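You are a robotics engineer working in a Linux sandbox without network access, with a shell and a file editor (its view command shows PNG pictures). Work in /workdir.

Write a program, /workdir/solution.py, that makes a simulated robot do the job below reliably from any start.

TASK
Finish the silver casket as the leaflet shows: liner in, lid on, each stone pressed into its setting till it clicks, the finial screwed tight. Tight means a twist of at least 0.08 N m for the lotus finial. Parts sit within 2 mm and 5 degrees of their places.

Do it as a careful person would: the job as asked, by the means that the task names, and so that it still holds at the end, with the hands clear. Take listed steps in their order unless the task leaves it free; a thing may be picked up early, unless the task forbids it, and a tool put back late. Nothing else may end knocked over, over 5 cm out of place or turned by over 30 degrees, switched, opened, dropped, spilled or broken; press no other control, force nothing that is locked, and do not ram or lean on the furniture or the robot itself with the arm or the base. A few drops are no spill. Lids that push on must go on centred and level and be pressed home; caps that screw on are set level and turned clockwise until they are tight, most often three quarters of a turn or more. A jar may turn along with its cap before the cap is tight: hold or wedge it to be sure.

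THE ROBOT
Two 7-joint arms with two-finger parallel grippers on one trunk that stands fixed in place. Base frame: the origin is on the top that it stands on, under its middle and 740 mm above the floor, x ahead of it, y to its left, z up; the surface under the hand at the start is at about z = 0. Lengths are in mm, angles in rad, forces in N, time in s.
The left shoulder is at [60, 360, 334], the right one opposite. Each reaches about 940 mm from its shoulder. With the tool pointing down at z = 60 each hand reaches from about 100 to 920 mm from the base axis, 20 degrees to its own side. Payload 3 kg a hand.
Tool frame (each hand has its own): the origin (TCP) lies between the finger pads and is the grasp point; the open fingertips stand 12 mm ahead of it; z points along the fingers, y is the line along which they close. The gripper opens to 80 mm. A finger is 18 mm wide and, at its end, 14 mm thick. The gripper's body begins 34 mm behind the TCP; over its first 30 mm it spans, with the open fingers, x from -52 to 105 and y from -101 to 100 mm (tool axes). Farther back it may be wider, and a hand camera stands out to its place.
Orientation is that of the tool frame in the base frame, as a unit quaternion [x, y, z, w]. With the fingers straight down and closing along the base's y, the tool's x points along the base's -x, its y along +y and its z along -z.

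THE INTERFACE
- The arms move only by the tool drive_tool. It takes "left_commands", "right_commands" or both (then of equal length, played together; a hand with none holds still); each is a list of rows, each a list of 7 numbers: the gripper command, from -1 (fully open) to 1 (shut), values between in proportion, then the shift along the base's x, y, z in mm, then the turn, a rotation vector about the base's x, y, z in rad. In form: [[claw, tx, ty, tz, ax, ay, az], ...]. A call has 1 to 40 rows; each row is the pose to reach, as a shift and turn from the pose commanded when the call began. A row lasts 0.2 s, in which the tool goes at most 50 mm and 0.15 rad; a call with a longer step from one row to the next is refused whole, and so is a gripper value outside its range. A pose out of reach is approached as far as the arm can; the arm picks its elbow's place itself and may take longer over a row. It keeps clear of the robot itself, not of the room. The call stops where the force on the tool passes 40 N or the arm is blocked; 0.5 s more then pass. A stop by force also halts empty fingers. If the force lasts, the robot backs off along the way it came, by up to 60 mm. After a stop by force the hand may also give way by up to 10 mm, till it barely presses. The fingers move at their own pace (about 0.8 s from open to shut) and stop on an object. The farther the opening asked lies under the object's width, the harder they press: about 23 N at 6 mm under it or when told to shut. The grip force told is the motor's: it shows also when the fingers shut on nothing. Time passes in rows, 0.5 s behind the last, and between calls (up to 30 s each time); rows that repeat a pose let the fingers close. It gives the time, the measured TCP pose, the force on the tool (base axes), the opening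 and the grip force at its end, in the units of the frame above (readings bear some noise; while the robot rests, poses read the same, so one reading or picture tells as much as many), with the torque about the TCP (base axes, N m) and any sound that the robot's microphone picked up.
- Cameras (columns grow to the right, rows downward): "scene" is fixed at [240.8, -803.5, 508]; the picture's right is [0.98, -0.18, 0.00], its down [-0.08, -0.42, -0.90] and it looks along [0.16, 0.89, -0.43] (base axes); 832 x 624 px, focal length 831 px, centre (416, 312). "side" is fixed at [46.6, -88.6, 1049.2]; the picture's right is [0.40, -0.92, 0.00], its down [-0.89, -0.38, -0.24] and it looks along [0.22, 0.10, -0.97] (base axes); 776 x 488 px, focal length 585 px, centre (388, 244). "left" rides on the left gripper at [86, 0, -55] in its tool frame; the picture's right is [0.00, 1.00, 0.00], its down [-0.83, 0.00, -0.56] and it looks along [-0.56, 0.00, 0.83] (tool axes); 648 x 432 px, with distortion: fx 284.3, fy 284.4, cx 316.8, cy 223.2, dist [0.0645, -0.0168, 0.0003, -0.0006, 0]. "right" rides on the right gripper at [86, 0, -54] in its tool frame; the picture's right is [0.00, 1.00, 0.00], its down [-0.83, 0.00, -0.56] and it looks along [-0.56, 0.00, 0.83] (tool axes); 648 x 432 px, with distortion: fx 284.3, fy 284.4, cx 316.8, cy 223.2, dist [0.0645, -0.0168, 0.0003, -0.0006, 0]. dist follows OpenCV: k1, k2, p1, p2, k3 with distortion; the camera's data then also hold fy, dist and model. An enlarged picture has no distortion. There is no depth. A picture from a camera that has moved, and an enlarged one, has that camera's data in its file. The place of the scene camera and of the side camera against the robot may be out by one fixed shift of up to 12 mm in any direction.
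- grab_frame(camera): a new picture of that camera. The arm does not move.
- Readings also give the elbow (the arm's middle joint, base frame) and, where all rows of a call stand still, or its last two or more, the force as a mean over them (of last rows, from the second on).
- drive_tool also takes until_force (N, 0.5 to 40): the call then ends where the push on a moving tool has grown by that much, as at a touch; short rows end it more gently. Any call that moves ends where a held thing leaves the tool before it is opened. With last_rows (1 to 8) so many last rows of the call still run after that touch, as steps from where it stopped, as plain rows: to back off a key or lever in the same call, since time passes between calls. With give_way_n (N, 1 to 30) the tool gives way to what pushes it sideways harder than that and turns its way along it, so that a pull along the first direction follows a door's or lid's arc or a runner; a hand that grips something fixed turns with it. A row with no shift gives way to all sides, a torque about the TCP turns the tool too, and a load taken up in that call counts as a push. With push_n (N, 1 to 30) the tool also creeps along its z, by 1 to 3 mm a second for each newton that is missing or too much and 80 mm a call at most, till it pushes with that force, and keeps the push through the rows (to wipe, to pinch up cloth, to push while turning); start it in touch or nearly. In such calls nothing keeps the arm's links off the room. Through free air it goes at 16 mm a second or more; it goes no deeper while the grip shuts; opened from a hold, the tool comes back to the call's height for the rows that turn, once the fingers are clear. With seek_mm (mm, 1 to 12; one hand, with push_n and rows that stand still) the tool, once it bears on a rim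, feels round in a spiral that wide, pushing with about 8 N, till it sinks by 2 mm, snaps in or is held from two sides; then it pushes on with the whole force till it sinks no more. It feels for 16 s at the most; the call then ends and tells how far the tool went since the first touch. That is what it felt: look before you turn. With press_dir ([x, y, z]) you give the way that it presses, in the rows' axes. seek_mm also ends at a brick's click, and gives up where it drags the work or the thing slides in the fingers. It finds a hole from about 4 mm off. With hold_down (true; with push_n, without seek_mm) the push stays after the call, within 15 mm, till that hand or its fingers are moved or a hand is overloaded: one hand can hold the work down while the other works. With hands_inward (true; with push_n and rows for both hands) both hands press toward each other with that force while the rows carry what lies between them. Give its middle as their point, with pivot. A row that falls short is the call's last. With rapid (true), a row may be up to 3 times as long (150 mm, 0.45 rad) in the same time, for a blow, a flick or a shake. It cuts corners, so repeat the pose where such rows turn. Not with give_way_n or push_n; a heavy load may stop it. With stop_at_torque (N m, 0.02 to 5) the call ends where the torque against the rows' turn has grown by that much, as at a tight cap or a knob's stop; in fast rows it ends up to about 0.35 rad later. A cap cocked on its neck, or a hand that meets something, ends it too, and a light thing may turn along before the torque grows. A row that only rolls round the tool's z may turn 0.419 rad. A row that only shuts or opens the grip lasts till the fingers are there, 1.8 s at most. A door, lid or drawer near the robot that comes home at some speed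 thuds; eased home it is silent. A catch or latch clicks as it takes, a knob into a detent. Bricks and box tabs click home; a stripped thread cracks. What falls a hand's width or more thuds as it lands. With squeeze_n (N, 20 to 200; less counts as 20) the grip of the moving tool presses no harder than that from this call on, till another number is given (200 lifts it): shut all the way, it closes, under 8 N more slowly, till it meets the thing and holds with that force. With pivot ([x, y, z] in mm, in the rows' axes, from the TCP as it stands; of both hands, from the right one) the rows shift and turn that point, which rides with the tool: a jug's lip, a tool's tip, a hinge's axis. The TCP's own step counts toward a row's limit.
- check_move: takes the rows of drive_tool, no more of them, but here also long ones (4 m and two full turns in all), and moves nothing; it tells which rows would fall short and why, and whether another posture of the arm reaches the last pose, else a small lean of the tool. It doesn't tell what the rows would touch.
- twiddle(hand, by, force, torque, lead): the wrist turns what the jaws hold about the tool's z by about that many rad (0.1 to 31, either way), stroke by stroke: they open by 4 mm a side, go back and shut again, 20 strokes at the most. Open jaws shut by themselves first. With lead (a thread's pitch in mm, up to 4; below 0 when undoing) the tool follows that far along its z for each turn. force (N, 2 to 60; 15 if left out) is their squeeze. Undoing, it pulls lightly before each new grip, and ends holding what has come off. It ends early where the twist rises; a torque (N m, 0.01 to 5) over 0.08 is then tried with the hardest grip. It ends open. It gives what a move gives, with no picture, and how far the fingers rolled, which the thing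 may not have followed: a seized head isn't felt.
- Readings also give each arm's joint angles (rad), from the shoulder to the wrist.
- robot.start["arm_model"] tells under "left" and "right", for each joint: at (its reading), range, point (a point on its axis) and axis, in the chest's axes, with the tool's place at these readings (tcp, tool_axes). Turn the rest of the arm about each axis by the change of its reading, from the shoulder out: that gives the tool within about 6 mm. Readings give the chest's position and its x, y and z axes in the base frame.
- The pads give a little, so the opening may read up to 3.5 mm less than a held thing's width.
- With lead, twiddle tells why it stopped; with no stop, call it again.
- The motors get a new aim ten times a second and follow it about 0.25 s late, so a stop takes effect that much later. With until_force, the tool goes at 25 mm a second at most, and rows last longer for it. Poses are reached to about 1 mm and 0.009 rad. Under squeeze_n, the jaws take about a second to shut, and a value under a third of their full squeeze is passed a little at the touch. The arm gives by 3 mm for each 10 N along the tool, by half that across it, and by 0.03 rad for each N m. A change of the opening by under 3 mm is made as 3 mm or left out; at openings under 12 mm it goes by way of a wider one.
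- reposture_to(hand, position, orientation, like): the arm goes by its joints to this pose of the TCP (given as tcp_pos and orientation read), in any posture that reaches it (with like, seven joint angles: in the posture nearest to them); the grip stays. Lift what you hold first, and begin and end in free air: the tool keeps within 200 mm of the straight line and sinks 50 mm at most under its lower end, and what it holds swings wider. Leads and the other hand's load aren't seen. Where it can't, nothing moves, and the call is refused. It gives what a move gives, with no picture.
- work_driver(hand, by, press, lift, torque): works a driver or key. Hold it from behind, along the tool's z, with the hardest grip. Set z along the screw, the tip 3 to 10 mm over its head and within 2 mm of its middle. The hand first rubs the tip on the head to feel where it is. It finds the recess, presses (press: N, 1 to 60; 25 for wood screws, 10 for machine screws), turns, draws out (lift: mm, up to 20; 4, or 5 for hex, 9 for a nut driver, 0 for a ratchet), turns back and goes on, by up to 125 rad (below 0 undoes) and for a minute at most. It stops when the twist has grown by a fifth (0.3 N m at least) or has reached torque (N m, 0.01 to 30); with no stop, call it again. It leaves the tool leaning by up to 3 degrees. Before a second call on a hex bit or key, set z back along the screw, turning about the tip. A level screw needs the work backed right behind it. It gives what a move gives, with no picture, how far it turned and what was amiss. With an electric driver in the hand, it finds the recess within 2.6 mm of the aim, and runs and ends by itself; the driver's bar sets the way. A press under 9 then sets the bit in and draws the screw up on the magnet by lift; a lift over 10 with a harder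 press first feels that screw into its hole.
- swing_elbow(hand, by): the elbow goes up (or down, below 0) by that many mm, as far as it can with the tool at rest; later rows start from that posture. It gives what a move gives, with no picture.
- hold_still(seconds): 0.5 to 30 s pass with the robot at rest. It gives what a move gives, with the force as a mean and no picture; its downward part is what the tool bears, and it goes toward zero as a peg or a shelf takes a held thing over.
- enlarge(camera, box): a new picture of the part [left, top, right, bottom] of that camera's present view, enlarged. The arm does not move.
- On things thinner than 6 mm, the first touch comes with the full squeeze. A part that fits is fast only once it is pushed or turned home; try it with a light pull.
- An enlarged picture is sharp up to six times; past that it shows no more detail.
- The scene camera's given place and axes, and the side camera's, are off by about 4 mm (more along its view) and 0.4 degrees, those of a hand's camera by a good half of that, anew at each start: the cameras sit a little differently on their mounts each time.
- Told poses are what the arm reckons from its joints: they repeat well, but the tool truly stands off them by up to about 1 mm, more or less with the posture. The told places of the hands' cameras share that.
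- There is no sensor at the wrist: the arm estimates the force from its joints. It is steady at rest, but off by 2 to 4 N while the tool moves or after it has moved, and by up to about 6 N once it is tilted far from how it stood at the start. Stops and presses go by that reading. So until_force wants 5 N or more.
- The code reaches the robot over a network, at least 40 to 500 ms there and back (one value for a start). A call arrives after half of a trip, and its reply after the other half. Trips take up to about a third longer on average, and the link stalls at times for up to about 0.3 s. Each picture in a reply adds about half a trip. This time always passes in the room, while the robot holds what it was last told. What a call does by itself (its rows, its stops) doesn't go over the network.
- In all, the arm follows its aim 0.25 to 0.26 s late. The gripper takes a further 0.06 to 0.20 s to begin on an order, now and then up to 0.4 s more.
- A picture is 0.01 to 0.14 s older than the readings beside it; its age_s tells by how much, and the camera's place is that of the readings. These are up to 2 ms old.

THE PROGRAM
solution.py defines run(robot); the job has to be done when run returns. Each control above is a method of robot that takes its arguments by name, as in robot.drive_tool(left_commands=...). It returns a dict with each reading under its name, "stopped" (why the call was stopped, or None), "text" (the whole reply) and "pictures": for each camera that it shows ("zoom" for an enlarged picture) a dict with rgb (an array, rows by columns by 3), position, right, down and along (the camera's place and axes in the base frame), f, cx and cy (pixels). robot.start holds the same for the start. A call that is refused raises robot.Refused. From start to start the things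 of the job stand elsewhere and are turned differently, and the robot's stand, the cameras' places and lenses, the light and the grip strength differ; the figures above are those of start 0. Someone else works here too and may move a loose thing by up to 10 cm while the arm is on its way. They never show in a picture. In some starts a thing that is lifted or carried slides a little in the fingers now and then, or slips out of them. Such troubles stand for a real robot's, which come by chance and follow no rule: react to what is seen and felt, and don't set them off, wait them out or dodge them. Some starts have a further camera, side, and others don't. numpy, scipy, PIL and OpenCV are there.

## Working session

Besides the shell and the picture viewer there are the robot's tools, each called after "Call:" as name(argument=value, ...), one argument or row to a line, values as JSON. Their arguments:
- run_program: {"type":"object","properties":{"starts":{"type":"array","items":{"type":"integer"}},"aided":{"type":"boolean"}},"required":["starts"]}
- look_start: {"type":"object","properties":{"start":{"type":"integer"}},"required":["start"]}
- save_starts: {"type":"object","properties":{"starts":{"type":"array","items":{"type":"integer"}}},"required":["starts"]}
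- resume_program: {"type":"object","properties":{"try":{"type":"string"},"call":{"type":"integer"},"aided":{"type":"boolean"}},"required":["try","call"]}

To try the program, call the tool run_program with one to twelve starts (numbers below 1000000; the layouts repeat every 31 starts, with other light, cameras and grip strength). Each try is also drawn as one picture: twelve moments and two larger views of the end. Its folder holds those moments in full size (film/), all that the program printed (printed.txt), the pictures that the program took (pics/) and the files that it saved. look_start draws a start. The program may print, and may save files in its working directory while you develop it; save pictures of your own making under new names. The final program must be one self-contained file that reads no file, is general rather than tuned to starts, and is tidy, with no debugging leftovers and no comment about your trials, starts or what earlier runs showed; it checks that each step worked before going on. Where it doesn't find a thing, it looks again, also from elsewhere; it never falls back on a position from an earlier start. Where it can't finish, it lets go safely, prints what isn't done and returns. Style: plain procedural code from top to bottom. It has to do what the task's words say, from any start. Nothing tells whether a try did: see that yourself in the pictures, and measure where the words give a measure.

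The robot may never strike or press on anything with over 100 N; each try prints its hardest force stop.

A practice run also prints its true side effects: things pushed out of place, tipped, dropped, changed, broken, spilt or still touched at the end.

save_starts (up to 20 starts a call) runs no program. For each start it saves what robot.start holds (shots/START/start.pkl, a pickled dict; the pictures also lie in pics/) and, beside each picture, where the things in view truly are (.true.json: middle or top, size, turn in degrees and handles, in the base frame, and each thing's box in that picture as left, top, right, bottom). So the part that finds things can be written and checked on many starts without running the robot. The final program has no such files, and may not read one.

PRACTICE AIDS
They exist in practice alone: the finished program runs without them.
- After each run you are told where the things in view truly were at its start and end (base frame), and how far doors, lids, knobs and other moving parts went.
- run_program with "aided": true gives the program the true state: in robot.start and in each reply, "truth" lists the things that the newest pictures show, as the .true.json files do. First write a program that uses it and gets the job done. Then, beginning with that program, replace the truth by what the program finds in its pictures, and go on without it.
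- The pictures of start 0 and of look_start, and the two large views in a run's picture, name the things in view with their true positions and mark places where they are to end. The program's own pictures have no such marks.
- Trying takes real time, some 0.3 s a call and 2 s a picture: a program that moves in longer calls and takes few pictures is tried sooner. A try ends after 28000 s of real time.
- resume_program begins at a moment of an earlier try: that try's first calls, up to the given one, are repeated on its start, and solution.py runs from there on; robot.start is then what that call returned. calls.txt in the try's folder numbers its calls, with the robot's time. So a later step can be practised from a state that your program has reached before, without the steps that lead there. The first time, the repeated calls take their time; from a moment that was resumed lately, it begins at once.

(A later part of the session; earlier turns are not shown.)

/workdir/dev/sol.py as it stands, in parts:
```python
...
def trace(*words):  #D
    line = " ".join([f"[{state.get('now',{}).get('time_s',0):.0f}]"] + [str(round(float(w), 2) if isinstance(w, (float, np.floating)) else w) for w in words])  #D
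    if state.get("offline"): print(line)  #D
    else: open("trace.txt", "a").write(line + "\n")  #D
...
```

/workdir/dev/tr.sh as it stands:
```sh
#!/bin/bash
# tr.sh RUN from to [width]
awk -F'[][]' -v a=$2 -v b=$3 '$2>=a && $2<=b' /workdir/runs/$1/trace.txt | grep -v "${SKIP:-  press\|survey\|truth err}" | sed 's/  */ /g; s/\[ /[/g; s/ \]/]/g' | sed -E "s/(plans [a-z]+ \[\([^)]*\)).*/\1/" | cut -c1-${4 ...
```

Call:
run_program(
  starts=[49,51,52,53,54,55,56,57],
  aided=true,
)

```text
start 49: the program ran to its end; ended at 4795 s after 2862 calls; force stops 0; side effects: none; picture: runs/045_start49/film.png
truly, at the start (base frame, mm): velvet liner middle [337.0, 210.0, 14.0], turned -104.0 degrees; casket lid middle [231.0, 372.0, 16.0], turned 12.0 degrees; oval turquoise middle [172.0, -179.0, 6.0], turned 37.0 degrees; oval turquoise middle [362.0, -6.0, 14.0], turned -107.0 degrees; square amethyst middle [310.0, 86.0, 5.0], turned -79.0 degrees; square amethyst middle [176.0, 280.0, 5.0], turned -25.0 degrees; round garnet middle [295.0, -225.0, 5.0], turned 174.0 degrees; round garnet middle [413.0, -122.0, 5.0], turned -94.0 degrees; round garnet middle [409.0, -181.0, 5.0], turned -10.0 degrees; round garnet middle [226.0, -125.0, 13.0], turned -103.0 degrees; lotus finial middle [307.0, -49.0, 19.0], turned -56.0 degrees; leaflet middle [500.0, 170.0, 133.0], turned -89.0 degrees; leaflet middle [514.0, -460.0, 133.0], turned -90.0 degrees; teal-stone link middle [303.0, -292.0, 25.0], turned -90.0 degrees; teal-stone link middle [243.0, -292.0, 25.0], turned -90.0 degrees; link rest middle [240.0, -292.0, 7.0], turned -90.0 degrees
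truly, at the end (base frame, mm): velvet liner middle [212.0, 110.0, 30.0], turned 89.0 degrees; casket lid middle [213.0, 109.0, 62.0], turned -91.0 degrees; oval turquoise middle [213.0, 140.0, 62.0], turned -91.0 degrees; oval turquoise middle [212.0, 78.0, 62.0], turned -91.0 degrees; square amethyst middle [241.0, 109.0, 61.0], turned 89.0 degrees; square amethyst middle [185.0, 110.0, 61.0], turned -91.0 degrees; round garnet middle [241.0, 63.0, 61.0], turned 21.0 degrees; round garnet middle [242.0, 155.0, 61.0], turned -172.0 degrees; round garnet middle [184.0, 156.0, 61.0], turned -121.0 degrees; round garnet middle [183.0, 64.0, 61.0], turned 0.0 degrees; lotus finial middle [187.0, 135.0, 66.0], turned -137.0 degrees; silver casket middle [213.0, 110.0, 32.0], turned -91.0 degrees; sorting board middle [288.0, -61.0, 4.0], turned -92.0 degrees; teal-stone link middle [183.0, -292.0, 25.0], turned -90.0 degrees; leaflet middle [500.0, 170.0, 133.0], turned -89.0 degrees; teal-stone link middle [243.0, -292.0, 25.0], turned -90.0 degrees
Stopped: the finial would not go in its place. Not done: finial

start 51: the program crashed; ended at 688 s after 483 calls; force stops 0; side effects: casket oval is still touched; picture: runs/045_start51/film.png
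truly, at the start (base frame, mm): velvet liner middle [164.0, 190.0, 14.0], turned 70.0 degrees; casket lid middle [401.0, 262.0, 16.0], turned -52.0 degrees; oval turquoise middle [301.0, 136.0, 6.0], turned -155.0 degrees; oval turquoise middle [123.0, -46.0, 6.0], turned -37.0 degrees; square amethyst middle [112.0, -136.0, 5.0], turned 14.0 degrees; square amethyst middle [142.0, 70.0, 5.0], turned -143.0 degrees; round garnet middle [256.0, -291.0, 5.0], turned 108.0 degrees; round garnet middle [318.0, -274.0, 5.0], turned -90.0 degrees; round garnet middle [141.0, -4.0, 5.0], turned 175.0 degrees; round garnet middle [88.0, -94.0, 5.0], turned -163.0 degrees; lotus finial middle [218.0, -306.0, 11.0], turned -75.0 degrees; leaflet middle [542.0, -43.0, 133.0], turned -89.0 degrees; teal-stone link middle [353.0, -392.0, 25.0], turned -90.0 degrees; teal-stone link middle [293.0, -392.0, 25.0], turned -90.0 degrees; leaflet middle [564.0, -560.0, 133.0], turned -90.0 degrees; link rest middle [290.0, -392.0, 7.0], turned -90.0 degrees
truly, at the end (base frame, mm): velvet liner middle [262.0, 10.0, 30.0], turned 90.0 degrees; casket lid middle [262.0, 10.0, 62.0], turned 90.0 degrees; oval turquoise middle [262.0, 41.0, 62.0], turned 89.0 degrees; oval turquoise middle [424.0, 226.0, 50.0], turned 90.0 degrees; square amethyst middle [112.0, -136.0, 5.0], turned 14.0 degrees; square amethyst middle [142.0, 70.0, 5.0], turned -143.0 degrees; round garnet middle [256.0, -291.0, 5.0], turned 108.0 degrees; round garnet middle [318.0, -274.0, 5.0], turned -90.0 degrees; round garnet middle [141.0, -4.0, 5.0], turned 175.0 degrees; round garnet middle [88.0, -94.0, 5.0], turned -163.0 degrees; lotus finial middle [218.0, -306.0, 11.0], turned -75.0 degrees; silver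 casket middle [262.0, 10.0, 32.0], turned -90.0 degrees; leaflet middle [542.0, -43.0, 133.0], turned -89.0 degrees; hand file middle [309.0, 534.0, 8.0], turned 8.0 degrees; sorting board middle [283.0, -175.0, 4.0], turned -90.0 degrees; file tray middle [130.0, 640.0, 7.0], turned -90.0 degrees
Traceback (most recent call last):
  File "solution.py", line 1998, in run
    assemble()
    ~~~~~~~~^^
  File "solution.py", line 1977, in assemble
    install(dict(kind=kind, host=parts_of(host)[0], at=at, proud=proud, detours=0))
    ~~~~~~~^^^^^^^^^^^^^^^^^^^^^^^^^^^^^^^^^^^^^^^^^^^^^^^^^^^^^^^^^^^^^^^^^^^^^^^^
  File "solution.py", line 1925, in install
    if attempt(part, job):
       ~~~~~~~^^^^^^^^^^^
  File "solution.py", line 2048, in attempt
    try: return _attempt(part, job)
                ~~~~~~~~^^^^^^^^^^^
  File "solution.py", line 1906, in attempt
    hold = bring(*state["held"], job) if plan["final"] else None
           ~~~~~^^^^^^^^^^^^^^^^^^^^^
  File "solution.py", line 2033, in bring
    travel(hand, *ways[0][1:])
                  ~~~~^^^
IndexError: list index out of range

start 52: the program crashed; ended at 402 s after 303 calls; force stops 0; side effects: casket oval is still touched; picture: runs/045_start52/film.png
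truly, at the start (base frame, mm): velvet liner middle [379.0, 175.0, 14.0], turned 174.0 degrees; casket lid middle [386.0, 377.0, 16.0], turned -22.0 degrees; oval turquoise middle [383.0, -224.0, 6.0], turned -108.0 degrees; oval turquoise middle [35.0, -107.0, 6.0], turned -131.0 degrees; square amethyst middle [123.0, 101.0, 5.0], turned -18.0 degrees; square amethyst middle [427.0, -211.0, 5.0], turned 148.0 degrees; round garnet middle [374.0, 70.0, 5.0], turned 33.0 degrees; round garnet middle [377.0, -118.0, 13.0], turned 68.0 degrees; round garnet middle [292.0, -263.0, 5.0], turned -131.0 degrees; round garnet middle [173.0, -2.0, 5.0], turned -140.0 degrees; lotus finial middle [173.0, -250.0, 11.0], turned -130.0 degrees; leaflet middle [578.0, 19.0, 133.0], turned -95.0 degrees; leaflet middle [564.0, -510.0, 133.0], turned -90.0 degrees; teal-stone link middle [353.0, -342.0, 25.0], turned -90.0 degrees; teal-stone link middle [293.0, -342.0, 25.0], turned -90.0 degrees; link rest middle [290.0, -342.0, 7.0], turned -90.0 degrees
truly, at the end (base frame, mm): velvet liner middle [262.0, 59.0, 30.0], turned -90.0 degrees; casket lid middle [262.0, 59.0, 62.0], turned 90.0 degrees; oval turquoise middle [262.0, 90.0, 62.0], turned -91.0 degrees; oval turquoise middle [400.0, 18.0, 52.0], turned 130.0 degrees; square amethyst middle [123.0, 101.0, 5.0], turned -18.0 degrees; square amethyst middle [427.0, -211.0, 5.0], turned 148.0 degrees; round garnet middle [374.0, 70.0, 5.0], turned 33.0 degrees; round garnet middle [377.0, -118.0, 13.0], turned 68.0 degrees; round garnet middle [292.0, -263.0, 5.0], turned -131.0 degrees; round garnet middle [173.0, -2.0, 5.0], turned -140.0 degrees; lotus finial middle [173.0, -250.0, 11.0], turned -130.0 degrees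; silver casket middle [262.0, 59.0, 32.0], turned -90.0 degrees; leaflet middle [578.0, 19.0, 133.0], turned -95.0 degrees; sorting board middle [300.0, -116.0, 4.0], turned -90.0 degrees; teal-stone link middle [353.0, -342.0, 25.0], turned -90.0 degrees; teal-stone link middle [293.0, -342.0, 25.0], turned -90.0 degrees
Traceback (most recent call last):
  File "solution.py", line 1998, in run
    assemble()
    ~~~~~~~~^^
  File "solution.py", line 1977, in assemble
    install(dict(kind=kind, host=parts_of(host)[0], at=at, proud=proud, detours=0))
    ~~~~~~~^^^^^^^^^^^^^^^^^^^^^^^^^^^^^^^^^^^^^^^^^^^^^^^^^^^^^^^^^^^^^^^^^^^^^^^^
  File "solution.py", line 1925, in install
    if attempt(part, job):
       ~~~~~~~^^^^^^^^^^^
  File "solution.py", line 2048, in attempt
    try: return _attempt(part, job)
                ~~~~~~~~^^^^^^^^^^^
  File "solution.py", line 1906, in attempt
    hold = bring(*state["held"], job) if plan["final"] else None
           ~~~~~^^^^^^^^^^^^^^^^^^^^^
  File "solution.py", line 2033, in bring
    travel(hand, *ways[0][1:])
                  ~~~~^^^
IndexError: list index out of range

start 53: the program crashed; ended at 1479 s after 965 calls; force stops 0; side effects: casket round is still touched; picture: runs/045_start53/film.png
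truly, at the start (base frame, mm): velvet liner middle [227.0, 329.0, 14.0], turned -93.0 degrees; casket lid middle [143.0, 490.0, 16.0], turned 170.0 degrees; oval turquoise middle [119.0, 179.0, 6.0], turned -35.0 degrees; oval turquoise middle [163.0, 203.0, 6.0], turned 151.0 degrees; square amethyst middle [382.0, -158.0, 5.0], turned -134.0 degrees; square amethyst middle [150.0, -62.0, 5.0], turned 13.0 degrees; round garnet middle [367.0, 125.0, 5.0], turned 91.0 degrees; round garnet middle [431.0, 167.0, 5.0], turned -101.0 degrees; round garnet middle [399.0, -44.0, 5.0], turned 76.0 degrees; round garnet middle [476.0, -69.0, 5.0], turned -157.0 degrees; lotus finial middle [391.0, 313.0, 11.0], turned 85.0 degrees; leaflet middle [559.0, 202.0, 133.0], turned -92.0 degrees; hand file middle [309.0, 684.0, 8.0], turned 8.0 degrees; leaflet middle [594.0, 830.0, 133.0], turned -90.0 degrees
truly, at the end (base frame, mm): velvet liner middle [264.0, 161.0, 30.0], turned -90.0 degrees; casket lid middle [264.0, 161.0, 62.0], turned 90.0 degrees; oval turquoise middle [264.0, 192.0, 62.0], turned 88.0 degrees; oval turquoise middle [264.0, 130.0, 62.0], turned 90.0 degrees; square amethyst middle [292.0, 161.0, 61.0], turned 90.0 degrees; square amethyst middle [236.0, 161.0, 61.0], turned 0.0 degrees; round garnet middle [367.0, 125.0, 5.0], turned 91.0 degrees; round garnet middle [431.0, 167.0, 5.0], turned -101.0 degrees; round garnet middle [235.0, 207.0, 61.0], turned 33.0 degrees; round garnet middle [475.0, -70.0, 51.0], turned -158.0 degrees; lotus finial middle [391.0, 313.0, 11.0], turned 85.0 degrees; sorting board middle [283.0, -25.0, 4.0], turned -90.0 degrees; teal-stone link middle [353.0, -242.0, 25.0], turned -90.0 degrees; teal-stone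 link middle [293.0, -242.0, 25.0], turned -90.0 degrees; link rest middle [290.0, -242.0, 7.0], turned -90.0 degrees; leaflet middle [559.0, 202.0, 133.0], turned -92.0 degrees
Traceback (most recent call last):
  File "solution.py", line 1998, in run
    assemble()
    ~~~~~~~~^^
  File "solution.py", line 1977, in assemble
    install(dict(kind=kind, host=parts_of(host)[0], at=at, proud=proud, detours=0))
    ~~~~~~~^^^^^^^^^^^^^^^^^^^^^^^^^^^^^^^^^^^^^^^^^^^^^^^^^^^^^^^^^^^^^^^^^^^^^^^^
  File "solution.py", line 1925, in install
    if attempt(part, job):
       ~~~~~~~^^^^^^^^^^^
  File "solution.py", line 2048, in attempt
    try: return _attempt(part, job)
                ~~~~~~~~^^^^^^^^^^^
  File "solution.py", line 1906, in attempt
    hold = bring(*state["held"], job) if plan["final"] else None
           ~~~~~^^^^^^^^^^^^^^^^^^^^^
  File "solution.py", line 2033, in bring
    travel(hand, *ways[0][1:])
                  ~~~~^^^
IndexError: list index out of range

start 54: the program ran to its end; ended at 2701 s after 1891 calls; force stops 0; side effects: none; picture: runs/045_start54/film.png
truly, at the start (base frame, mm): velvet liner middle [315.0, 245.0, 14.0], turned 173.0 degrees; casket lid middle [235.0, 357.0, 16.0], turned 13.0 degrees; oval turquoise middle [254.0, -193.0, 14.0], turned -156.0 degrees; oval turquoise middle [130.0, -173.0, 6.0], turned -7.0 degrees; square amethyst middle [185.0, -237.0, 5.0], turned 60.0 degrees; square amethyst middle [403.0, 67.0, 5.0], turned 12.0 degrees; round garnet middle [424.0, 30.0, 5.0], turned 151.0 degrees; round garnet middle [401.0, -32.0, 5.0], turned 23.0 degrees; round garnet middle [313.0, -115.0, 13.0], turned -141.0 degrees; round garnet middle [375.0, 24.0, 5.0], turned -160.0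 degrees; lotus finial middle [166.0, -54.0, 11.0], turned 152.0 degrees; leaflet middle [566.0, 20.0, 133.0], turned -88.0 degrees; leaflet middle [564.0, -510.0, 133.0], turned -90.0 degrees; teal-stone link middle [353.0, -342.0, 25.0], turned -90.0 degrees; silver casket middle [263.0, 60.0, 32.0], turned -90.0 degrees; teal-stone link middle [293.0, -342.0, 25.0], turned -90.0 degrees
truly, at the end (base frame, mm): velvet liner middle [264.0, 59.0, 30.0], turned -90.0 degrees; casket lid middle [264.0, 59.0, 62.0], turned 91.0 degrees; oval turquoise middle [264.0, 28.0, 62.0], turned 90.0 degrees; oval turquoise middle [263.0, 90.0, 62.0], turned 90.0 degrees; square amethyst middle [292.0, 59.0, 61.0], turned 0.0 degrees; square amethyst middle [236.0, 59.0, 61.0], turned -180.0 degrees; round garnet middle [234.0, 105.0, 61.0], turned -63.0 degrees; round garnet middle [292.0, 105.0, 61.0], turned 34.0 degrees; round garnet middle [284.0, 74.0, 62.0], turned 93.0 degrees; round garnet middle [235.0, 13.0, 61.0], turned -146.0 degrees; lotus finial middle [166.0, -54.0, 11.0], turned 152.0 degrees; silver casket middle [264.0, 59.0, 32.0], turned -90.0 degrees; sorting board middle [283.0, -125.0, 4.0], turned -90.0 degrees; leaflet middle [566.0, 20.0, 133.0], turned -88.0 degrees; teal-stone link middle [293.0, -342.0, 25.0], turned -90.0 degrees; teal-stone link middle [233.0, -342.0, 25.0], turned -90.0 degrees
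Stopped: the garnet would not go in its place. Not done: garnet, finial

start 55: the program crashed; ended at 474 s after 289 calls; force stops 0; side effects: casket oval is still touched; picture: runs/045_start55/film.png
truly, at the start (base frame, mm): velvet liner middle [126.0, 75.0, 14.0], turned -172.0 degrees; casket lid middle [339.0, 240.0, 16.0], turned -178.0 degrees; oval turquoise middle [203.0, 206.0, 6.0], turned -6.0 degrees; oval turquoise middle [354.0, 27.0, 6.0], turned 112.0 degrees; square amethyst middle [390.0, -60.0, 5.0], turned -173.0 degrees; square amethyst middle [187.0, -230.0, 5.0], turned 91.0 degrees; round garnet middle [350.0, 161.0, 5.0], turned 176.0 degrees; round garnet middle [240.0, 186.0, 5.0], turned 158.0 degrees; round garnet middle [125.0, -22.0, 5.0], turned 144.0 degrees; round garnet middle [354.0, -262.0, 5.0], turned 7.0 degrees; lotus finial middle [391.0, -175.0, 11.0], turned -20.0 degrees; leaflet middle [547.0, 3.0, 133.0], turned -86.0 degrees
truly, at the end (base frame, mm): velvet liner middle [264.0, 60.0, 30.0], turned -90.0 degrees; casket lid middle [263.0, 60.0, 62.0], turned 90.0 degrees; oval turquoise middle [263.0, 91.0, 62.0], turned -91.0 degrees; oval turquoise middle [304.0, 280.0, 51.0], turned 120.0 degrees; square amethyst middle [390.0, -60.0, 5.0], turned -173.0 degrees; square amethyst middle [187.0, -230.0, 5.0], turned 91.0 degrees; round garnet middle [240.0, 186.0, 5.0], turned 158.0 degrees; round garnet middle [125.0, -22.0, 5.0], turned 144.0 degrees; round garnet middle [354.0, -262.0, 5.0], turned 7.0 degrees; lotus finial middle [391.0, -175.0, 11.0], turned -20.0 degrees; silver casket middle [264.0, 60.0, 32.0], turned -90.0 degrees; hand file middle [309.0, 584.0,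 8.0], turned 8.0 degrees; leaflet middle [547.0, 3.0, 133.0], turned -86.0 degrees; sorting board middle [283.0, -125.0, 4.0], turned -90.0 degrees; file tray middle [130.0, 690.0, 7.0], turned -90.0 degrees
Traceback (most recent call last):
  File "solution.py", line 1998, in run
    assemble()
    ~~~~~~~~^^
  File "solution.py", line 1977, in assemble
    install(dict(kind=kind, host=parts_of(host)[0], at=at, proud=proud, detours=0))
    ~~~~~~~^^^^^^^^^^^^^^^^^^^^^^^^^^^^^^^^^^^^^^^^^^^^^^^^^^^^^^^^^^^^^^^^^^^^^^^^
  File "solution.py", line 1925, in install
    if attempt(part, job):
       ~~~~~~~^^^^^^^^^^^
  File "solution.py", line 2048, in attempt
    try: return _attempt(part, job)
                ~~~~~~~~^^^^^^^^^^^
  File "solution.py", line 1906, in attempt
    hold = bring(*state["held"], job) if plan["final"] else None
           ~~~~~^^^^^^^^^^^^^^^^^^^^^
  File "solution.py", line 2033, in bring
    travel(hand, *ways[0][1:])
                  ~~~~^^^
IndexError: list index out of range

start 56: the program ran to its end; ended at 3168 s after 2085 calls; force stops 0; side effects: none; picture: runs/045_start56/film.png
truly, at the start (base frame, mm): velvet liner middle [401.0, 204.0, 14.0], turned -93.0 degrees; casket lid middle [322.0, 333.0, 16.0], turned 180.0 degrees; oval turquoise middle [213.0, 290.0, 6.0], turned -113.0 degrees; oval turquoise middle [424.0, 95.0, 6.0], turned -167.0 degrees; square amethyst middle [360.0, 112.0, 5.0], turned 155.0 degrees; square amethyst middle [93.0, -113.0, 5.0], turned 81.0 degrees; round garnet middle [26.0, 91.0, 5.0], turned 37.0 degrees; round garnet middle [150.0, 130.0, 5.0], turned -116.0 degrees; round garnet middle [354.0, 80.0, 5.0], turned 33.0 degrees; round garnet middle [352.0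, -138.0, 5.0], turned -96.0 degrees; lotus finial middle [240.0, -96.0, 19.0], turned 165.0 degrees; leaflet middle [583.0, 240.0, 133.0], turned -91.0 degrees; hand file middle [309.0, 684.0, 8.0], turned 8.0 degrees; leaflet middle [594.0, 830.0, 133.0], turned -90.0 degrees
truly, at the end (base frame, mm): velvet liner middle [264.0, 159.0, 30.0], turned 90.0 degrees; casket lid middle [264.0, 160.0, 62.0], turned 90.0 degrees; oval turquoise middle [264.0, 191.0, 62.0], turned -90.0 degrees; oval turquoise middle [264.0, 129.0, 62.0], turned 90.0 degrees; square amethyst middle [236.0, 160.0, 61.0], turned 180.0 degrees; square amethyst middle [292.0, 160.0, 61.0], turned 90.0 degrees; round garnet middle [235.0, 206.0, 61.0], turned 74.0 degrees; round garnet middle [293.0, 114.0, 61.0], turned -90.0 degrees; round garnet middle [235.0, 114.0, 61.0], turned -10.0 degrees; round garnet middle [293.0, 206.0, 61.0], turned 148.0 degrees; lotus finial middle [249.0, 171.0, 70.0], turned 20.0 degrees; hand file middle [309.0, 684.0, 8.0], turned 8.0 degrees; file tray middle [130.0, 790.0, 7.0], turned -90.0 degrees
Stopped: the left arm cannot be moved out of the way. Not done: finial

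start 57: the program ran to its end; ended at 3132 s after 2182 calls; force stops 0; side effects: none; picture: runs/045_start57/film.png
truly, at the start (base frame, mm): velvet liner middle [103.0, 109.0, 14.0], turned 64.0 degrees; casket lid middle [250.0, 366.0, 16.0], turned 0.0 degrees; oval turquoise middle [419.0, -135.0, 6.0], turned -147.0 degrees; oval turquoise middle [393.0, -13.0, 6.0], turned -20.0 degrees; square amethyst middle [418.0, 25.0, 5.0], turned 50.0 degrees; square amethyst middle [258.0, 192.0, 5.0], turned -101.0 degrees; round garnet middle [186.0, -216.0, 5.0], turned 72.0 degrees; round garnet middle [337.0, -236.0, 5.0], turned -15.0 degrees; round garnet middle [263.0, -139.0, 13.0], turned -88.0 degrees; round garnet middle [375.0, 123.0, 5.0], turned 88.0 degrees; lotus finial middle [139.0, -59.0, 10.0], turned 122.0 degrees; leaflet middle [575.0, 159.0, 133.0], turned -97.0 degrees; leaflet middle [564.0, -510.0, 133.0], turned -90.0 degrees; teal-stone link middle [353.0, -342.0, 25.0], turned -90.0 degrees; teal-stone link middle [293.0, -342.0, 25.0], turned -90.0 degrees; link rest middle [290.0, -342.0, 7.0], turned -90.0 degrees
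truly, at the end (base frame, mm): velvet liner middle [264.0, 58.0, 30.0], turned -90.0 degrees; casket lid middle [264.0, 59.0, 62.0], turned 90.0 degrees; oval turquoise middle [264.0, 28.0, 62.0], turned 90.0 degrees; oval turquoise middle [263.0, 90.0, 62.0], turned 89.0 degrees; square amethyst middle [236.0, 59.0, 61.0], turned -90.0 degrees; square amethyst middle [292.0, 59.0, 61.0], turned 0.0 degrees; round garnet middle [234.0, 105.0, 61.0], turned -119.0 degrees; round garnet middle [292.0, 105.0, 61.0], turned -5.0 degrees; round garnet middle [293.0, 13.0, 61.0], turned -127.0 degrees; round garnet middle [235.0, 13.0, 61.0], turned -74.0 degrees; lotus finial middle [257.0, 43.0, 73.0], turned 112.0 degrees; hand file middle [309.0, 584.0, 8.0], turned 8.0 degrees; file tray middle [130.0, 690.0, 7.0], turned -90.0 degrees; leaflet middle [594.0, 730.0, 133.0], turned -90.0 degrees
Stopped: the left arm cannot be moved out of the way. Not done: finial
```

```bash
cd /workdir; for n in 51 52 53 55; do SKIP="  press\|swivel" dev/tr.sh 045_start$n 0 9999 120 | tail -4; done; echo; for n in 49 54 56 57; do grep -h "fell to" runs/045_start$n/trace.txt | python3 -c "
import sys,re
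for l in sys.stdin: print($n,l[:24].strip(),[x for x in re.findall(r'\(\[[^)]*\)',l) if float(x.split(',')[2].strip(' ]'))>20][-4:])" | cut -c1-190; done
python3 - <<'E'
import glob,re
tot=bad=0
for f in glob.glob('/workdir/runs/03[79]*/trace.txt')+glob.glob('/workdir/runs/045*/trace.txt'):
    L=[l for l in open(f) if 'swivel' not in l and 'truth err' not in l]
    for i,l in enumerate(L[1:-1],1):
        if 'gripped' in l and ', True,' in L[i-1]:
            tot+=1
            if 'ways down' in L[i+1]: bad+=1; print(f.split('/')[3],l[:70].strip())
print(tot,bad)
E
```

```text
[674] stone turquoise [425.11 226.47 0.57 89.96 0.73] [(1, 39, 0.99), (176, 4, 0.73), (83, -25, 0.52), (1, 28, 0.99), (1
[674] truth err turquoise [0.08 -0.47 0.07] yaw -0.04 tilt 0
[674] plan turquoise [425.08 226.53 6.07] ('r', 0.5, True, 90, 0, 0, 32)
[685] gripped turquoise width 20.6 off [0.11 -0.21 -0.27]
[383] stone turquoise [398.98 17.42 0.35 -49.51 0.59] [(1, 40, 0.98), (176, -1, 0.71), (101, -36, 0.53), (1, 28, 0.98), 
[383] truth err turquoise [-0.99 -0.62 -0.15] yaw 0.49 tilt 0
[383] plan turquoise [399.01 17.38 5.85] ('l', 0.7, True, 310, 0, 0, 32)
[399] gripped turquoise width 20.5 off [0.21 0.3 -0.27]
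[1464] stone garnet [477.07 -69.18 -0.45 92.89 0.23] [(0, 24, 0.97), (178, 19, 0.87), (85, 4, 0.84), (83, -5, 0.84), (95
[1464] truth err garnet [1.09 -0.18 -0.45] yaw -20.11 tilt 0
[1464] plan garnet [477.09 -69.18 4.55] ('r', 3.4, True, 30, 0, 0, 22)
[1476] gripped garnet width 10.8 off [0.22 0.08 -0.43]
[456] stone turquoise [305.71 279.34 0.38 120.18 0.5] [(0, 39, 0.98), (176, 9, 0.77), (91, -19, 0.6), (1, 27, 0.98), (17
[456] truth err turquoise [1.68 -0.62 -0.12] yaw 0.18 tilt 0
[456] plan turquoise [305.68 279.38 5.88] ('r', 0.4, True, 120, 0, 0, 32)
[470] gripped turquoise width 20.6 off [-0.19 -0.56 -0.41]

49 [701] fell to turquoise ['([212.0, 141.0, 62.0], 0)']
49 [1271] fell to amethyst ['([243.0, 108.0, 64.0], 0)', '([184.0, 111.0, 61.0], 0)']
49 [1904] fell to garnet [( ['([183.0, 157.0, 61.0], 0)']
49 [3250] fell to garnet [( ['([241.0, 156.0, 61.0], 0)', '([183.0, 156.0, 61.0], 0)', '([183.0, 64.0, 61.0], 0)']
49 [3664] fell to finial [( ['([186.0, 135.0, 66.0], 90)']
54 [503] fell to turquoise ['([263.0, 90.0, 62.0], 0)']
54 [953] fell to amethyst [ ['([291.0, 39.0, 61.0], 0)', '([234.0, 59.0, 61.0], 0)']
54 [1288] fell to garnet [( ['([234.0, 105.0, 61.0], 0)', '([284.0, 74.0, 62.0], 90)']
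56 [481] fell to turquoise ['([264.0, 191.0, 62.0], 0)']
56 [1135] fell to amethyst ['([235.0, 160.0, 61.0], 0)']
56 [1469] fell to garnet [( ['([235.0, 205.0, 61.0], 0)']
56 [1870] fell to garnet [( ['([235.0, 205.0, 61.0], 0)', '([235.0, 113.0, 61.0], 0)', '([293.0, 205.0, 61.0], 0)']
56 [2670] fell to finial [( ['([249.0, 171.0, 70.0], 69)']
57 [626] fell to turquoise ['([289.0, 32.0, 61.0], 176)', '([264.0, 92.0, 62.0], 0)']
57 [1055] fell to amethyst ['([235.0, 61.0, 61.0], 0)']
57 [1556] fell to garnet [( ['([235.0, 107.0, 61.0], 0)']
57 [1947] fell to garnet [( ['([234.0, 107.0, 61.0], 0)', '([292.0, 107.0, 61.0], 0)', '([234.0, 15.0, 61.0], 0)']
57 [2285] fell to finial [( ['([257.0, 43.0, 73.0], 56)']
037_start34 [638] gripped turquoise width 20.5 off [ 0.08 -0.06 -0.23]
037_start34 [743] gripped turquoise width 20.5 off [ 0.14 -0.03 -0.27]
037_start41 [1079] gripped garnet width 10.3 off [-0.24 -0.1  -0.32]
037_start33 [519] gripped turquoise width 20.8 off [ 0.12 -0.04 -0.46]
039_start42 [364] gripped turquoise width 20.5 off [ 0.37  0.24 -0.21]
039_start50 [410] gripped turquoise width 20.5 off [ 0.2  -0.29 -0.37]
039_start50 [685] gripped turquoise width 20.5 off [-0.4   0.06 -0.22]
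039_start45 [1130] gripped garnet width 10.6 off [ 0.18 -0.19 -0.5 ]
037_start35 [323] gripped turquoise width 20.4 off [ 0.19 -0.42 -0.15]
037_start35 [382] gripped turquoise width 20.4 off [ 0.37 -0.17 -0.51]
037_start35 [422] gripped turquoise width 20.4 off [ 0.24  0.36 -0.21]
039_start47 [371] gripped turquoise width 20.6 off [ 0.17 -0.13 -0.22]
039_start47 [623] gripped amethyst width 11.9 off [ 0.01 -0.12 -0.43]
037_start37 [800] gripped amethyst width 11.9 off [-0.12 -0.34 -0.41]
037_start37 [1010] gripped garnet width 10.6 off [ 0.13 -0.02 -0.94]
037_start36 [477] gripped amethyst width 11.9 off [ 0.29 -0.34 -0.71]
037_start32 [924] gripped garnet width 10.7 off [ 0.27  0.1  -0.55]
037_start32 [971] gripped garnet width 10.4 off [ 0.44  0.62 -0.76]
037_start40 [724] gripped amethyst width 12.0 off [-0.01 -0.1  -0.4 ]
045_start53 [398] gripped turquoise width 20.6 off [ 0.06 -0.   -0.32]
045_start53 [796] gripped turquoise width 20.6 off [-0.06 -0.08 -0.43]
045_start54 [678] gripped amethyst width 11.9 off [ 0.2   0.78 -0.48]
045_start54 [1100] gripped garnet width 10.3 off [ 0.22  0.2  -0.47]
045_start49 [427] gripped turquoise width 20.7 off [ 0.09 -0.15 -0.3 ]
045_start49 [836] gripped turquoise width 20.7 off [-0.06  0.12 -0.51]
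045_start49 [1530] gripped garnet width 10.5 off [ 0.06 -0.21 -0.61]
045_start49 [3415] gripped garnet width 10.5 off [-0.15  0.21 -0.42]
319 27
```

```bash
cd /workdir; wc -l dev/src/*.py; cat dev/build.sh
```

```text
   90 dev/src/00_head.py
   70 dev/src/05_parts.py
   85 dev/src/10_kin.py
  104 dev/src/20_room.py
  272 dev/src/30_move.py
   65 dev/src/40_see.py
  146 dev/src/45_fit.py
  244 dev/src/50_survey.py
  231 dev/src/55_measure.py
  265 dev/src/60_plan.py
  149 dev/src/70_handle.py
  212 dev/src/80_assemble.py
   68 dev/src/90_main.py
   21 dev/src/99_trace.py
 2022 total
#!/bin/bash
# build.sh [final]  -> /workdir/solution.py (and dev/sol.py for offline use)
cd /workdir/dev
cat src/*.py > sol.py
if [ "$1" = final ]; then grep -v '#D$' sol.py > ../solution.py; else cp sol.py ../solution.py; fi
[ -n "$2" ] && cat "$2" >> ../solution.py
python3 -c "import ast;ast.parse(open('/workdir/solution.py').read())"
```

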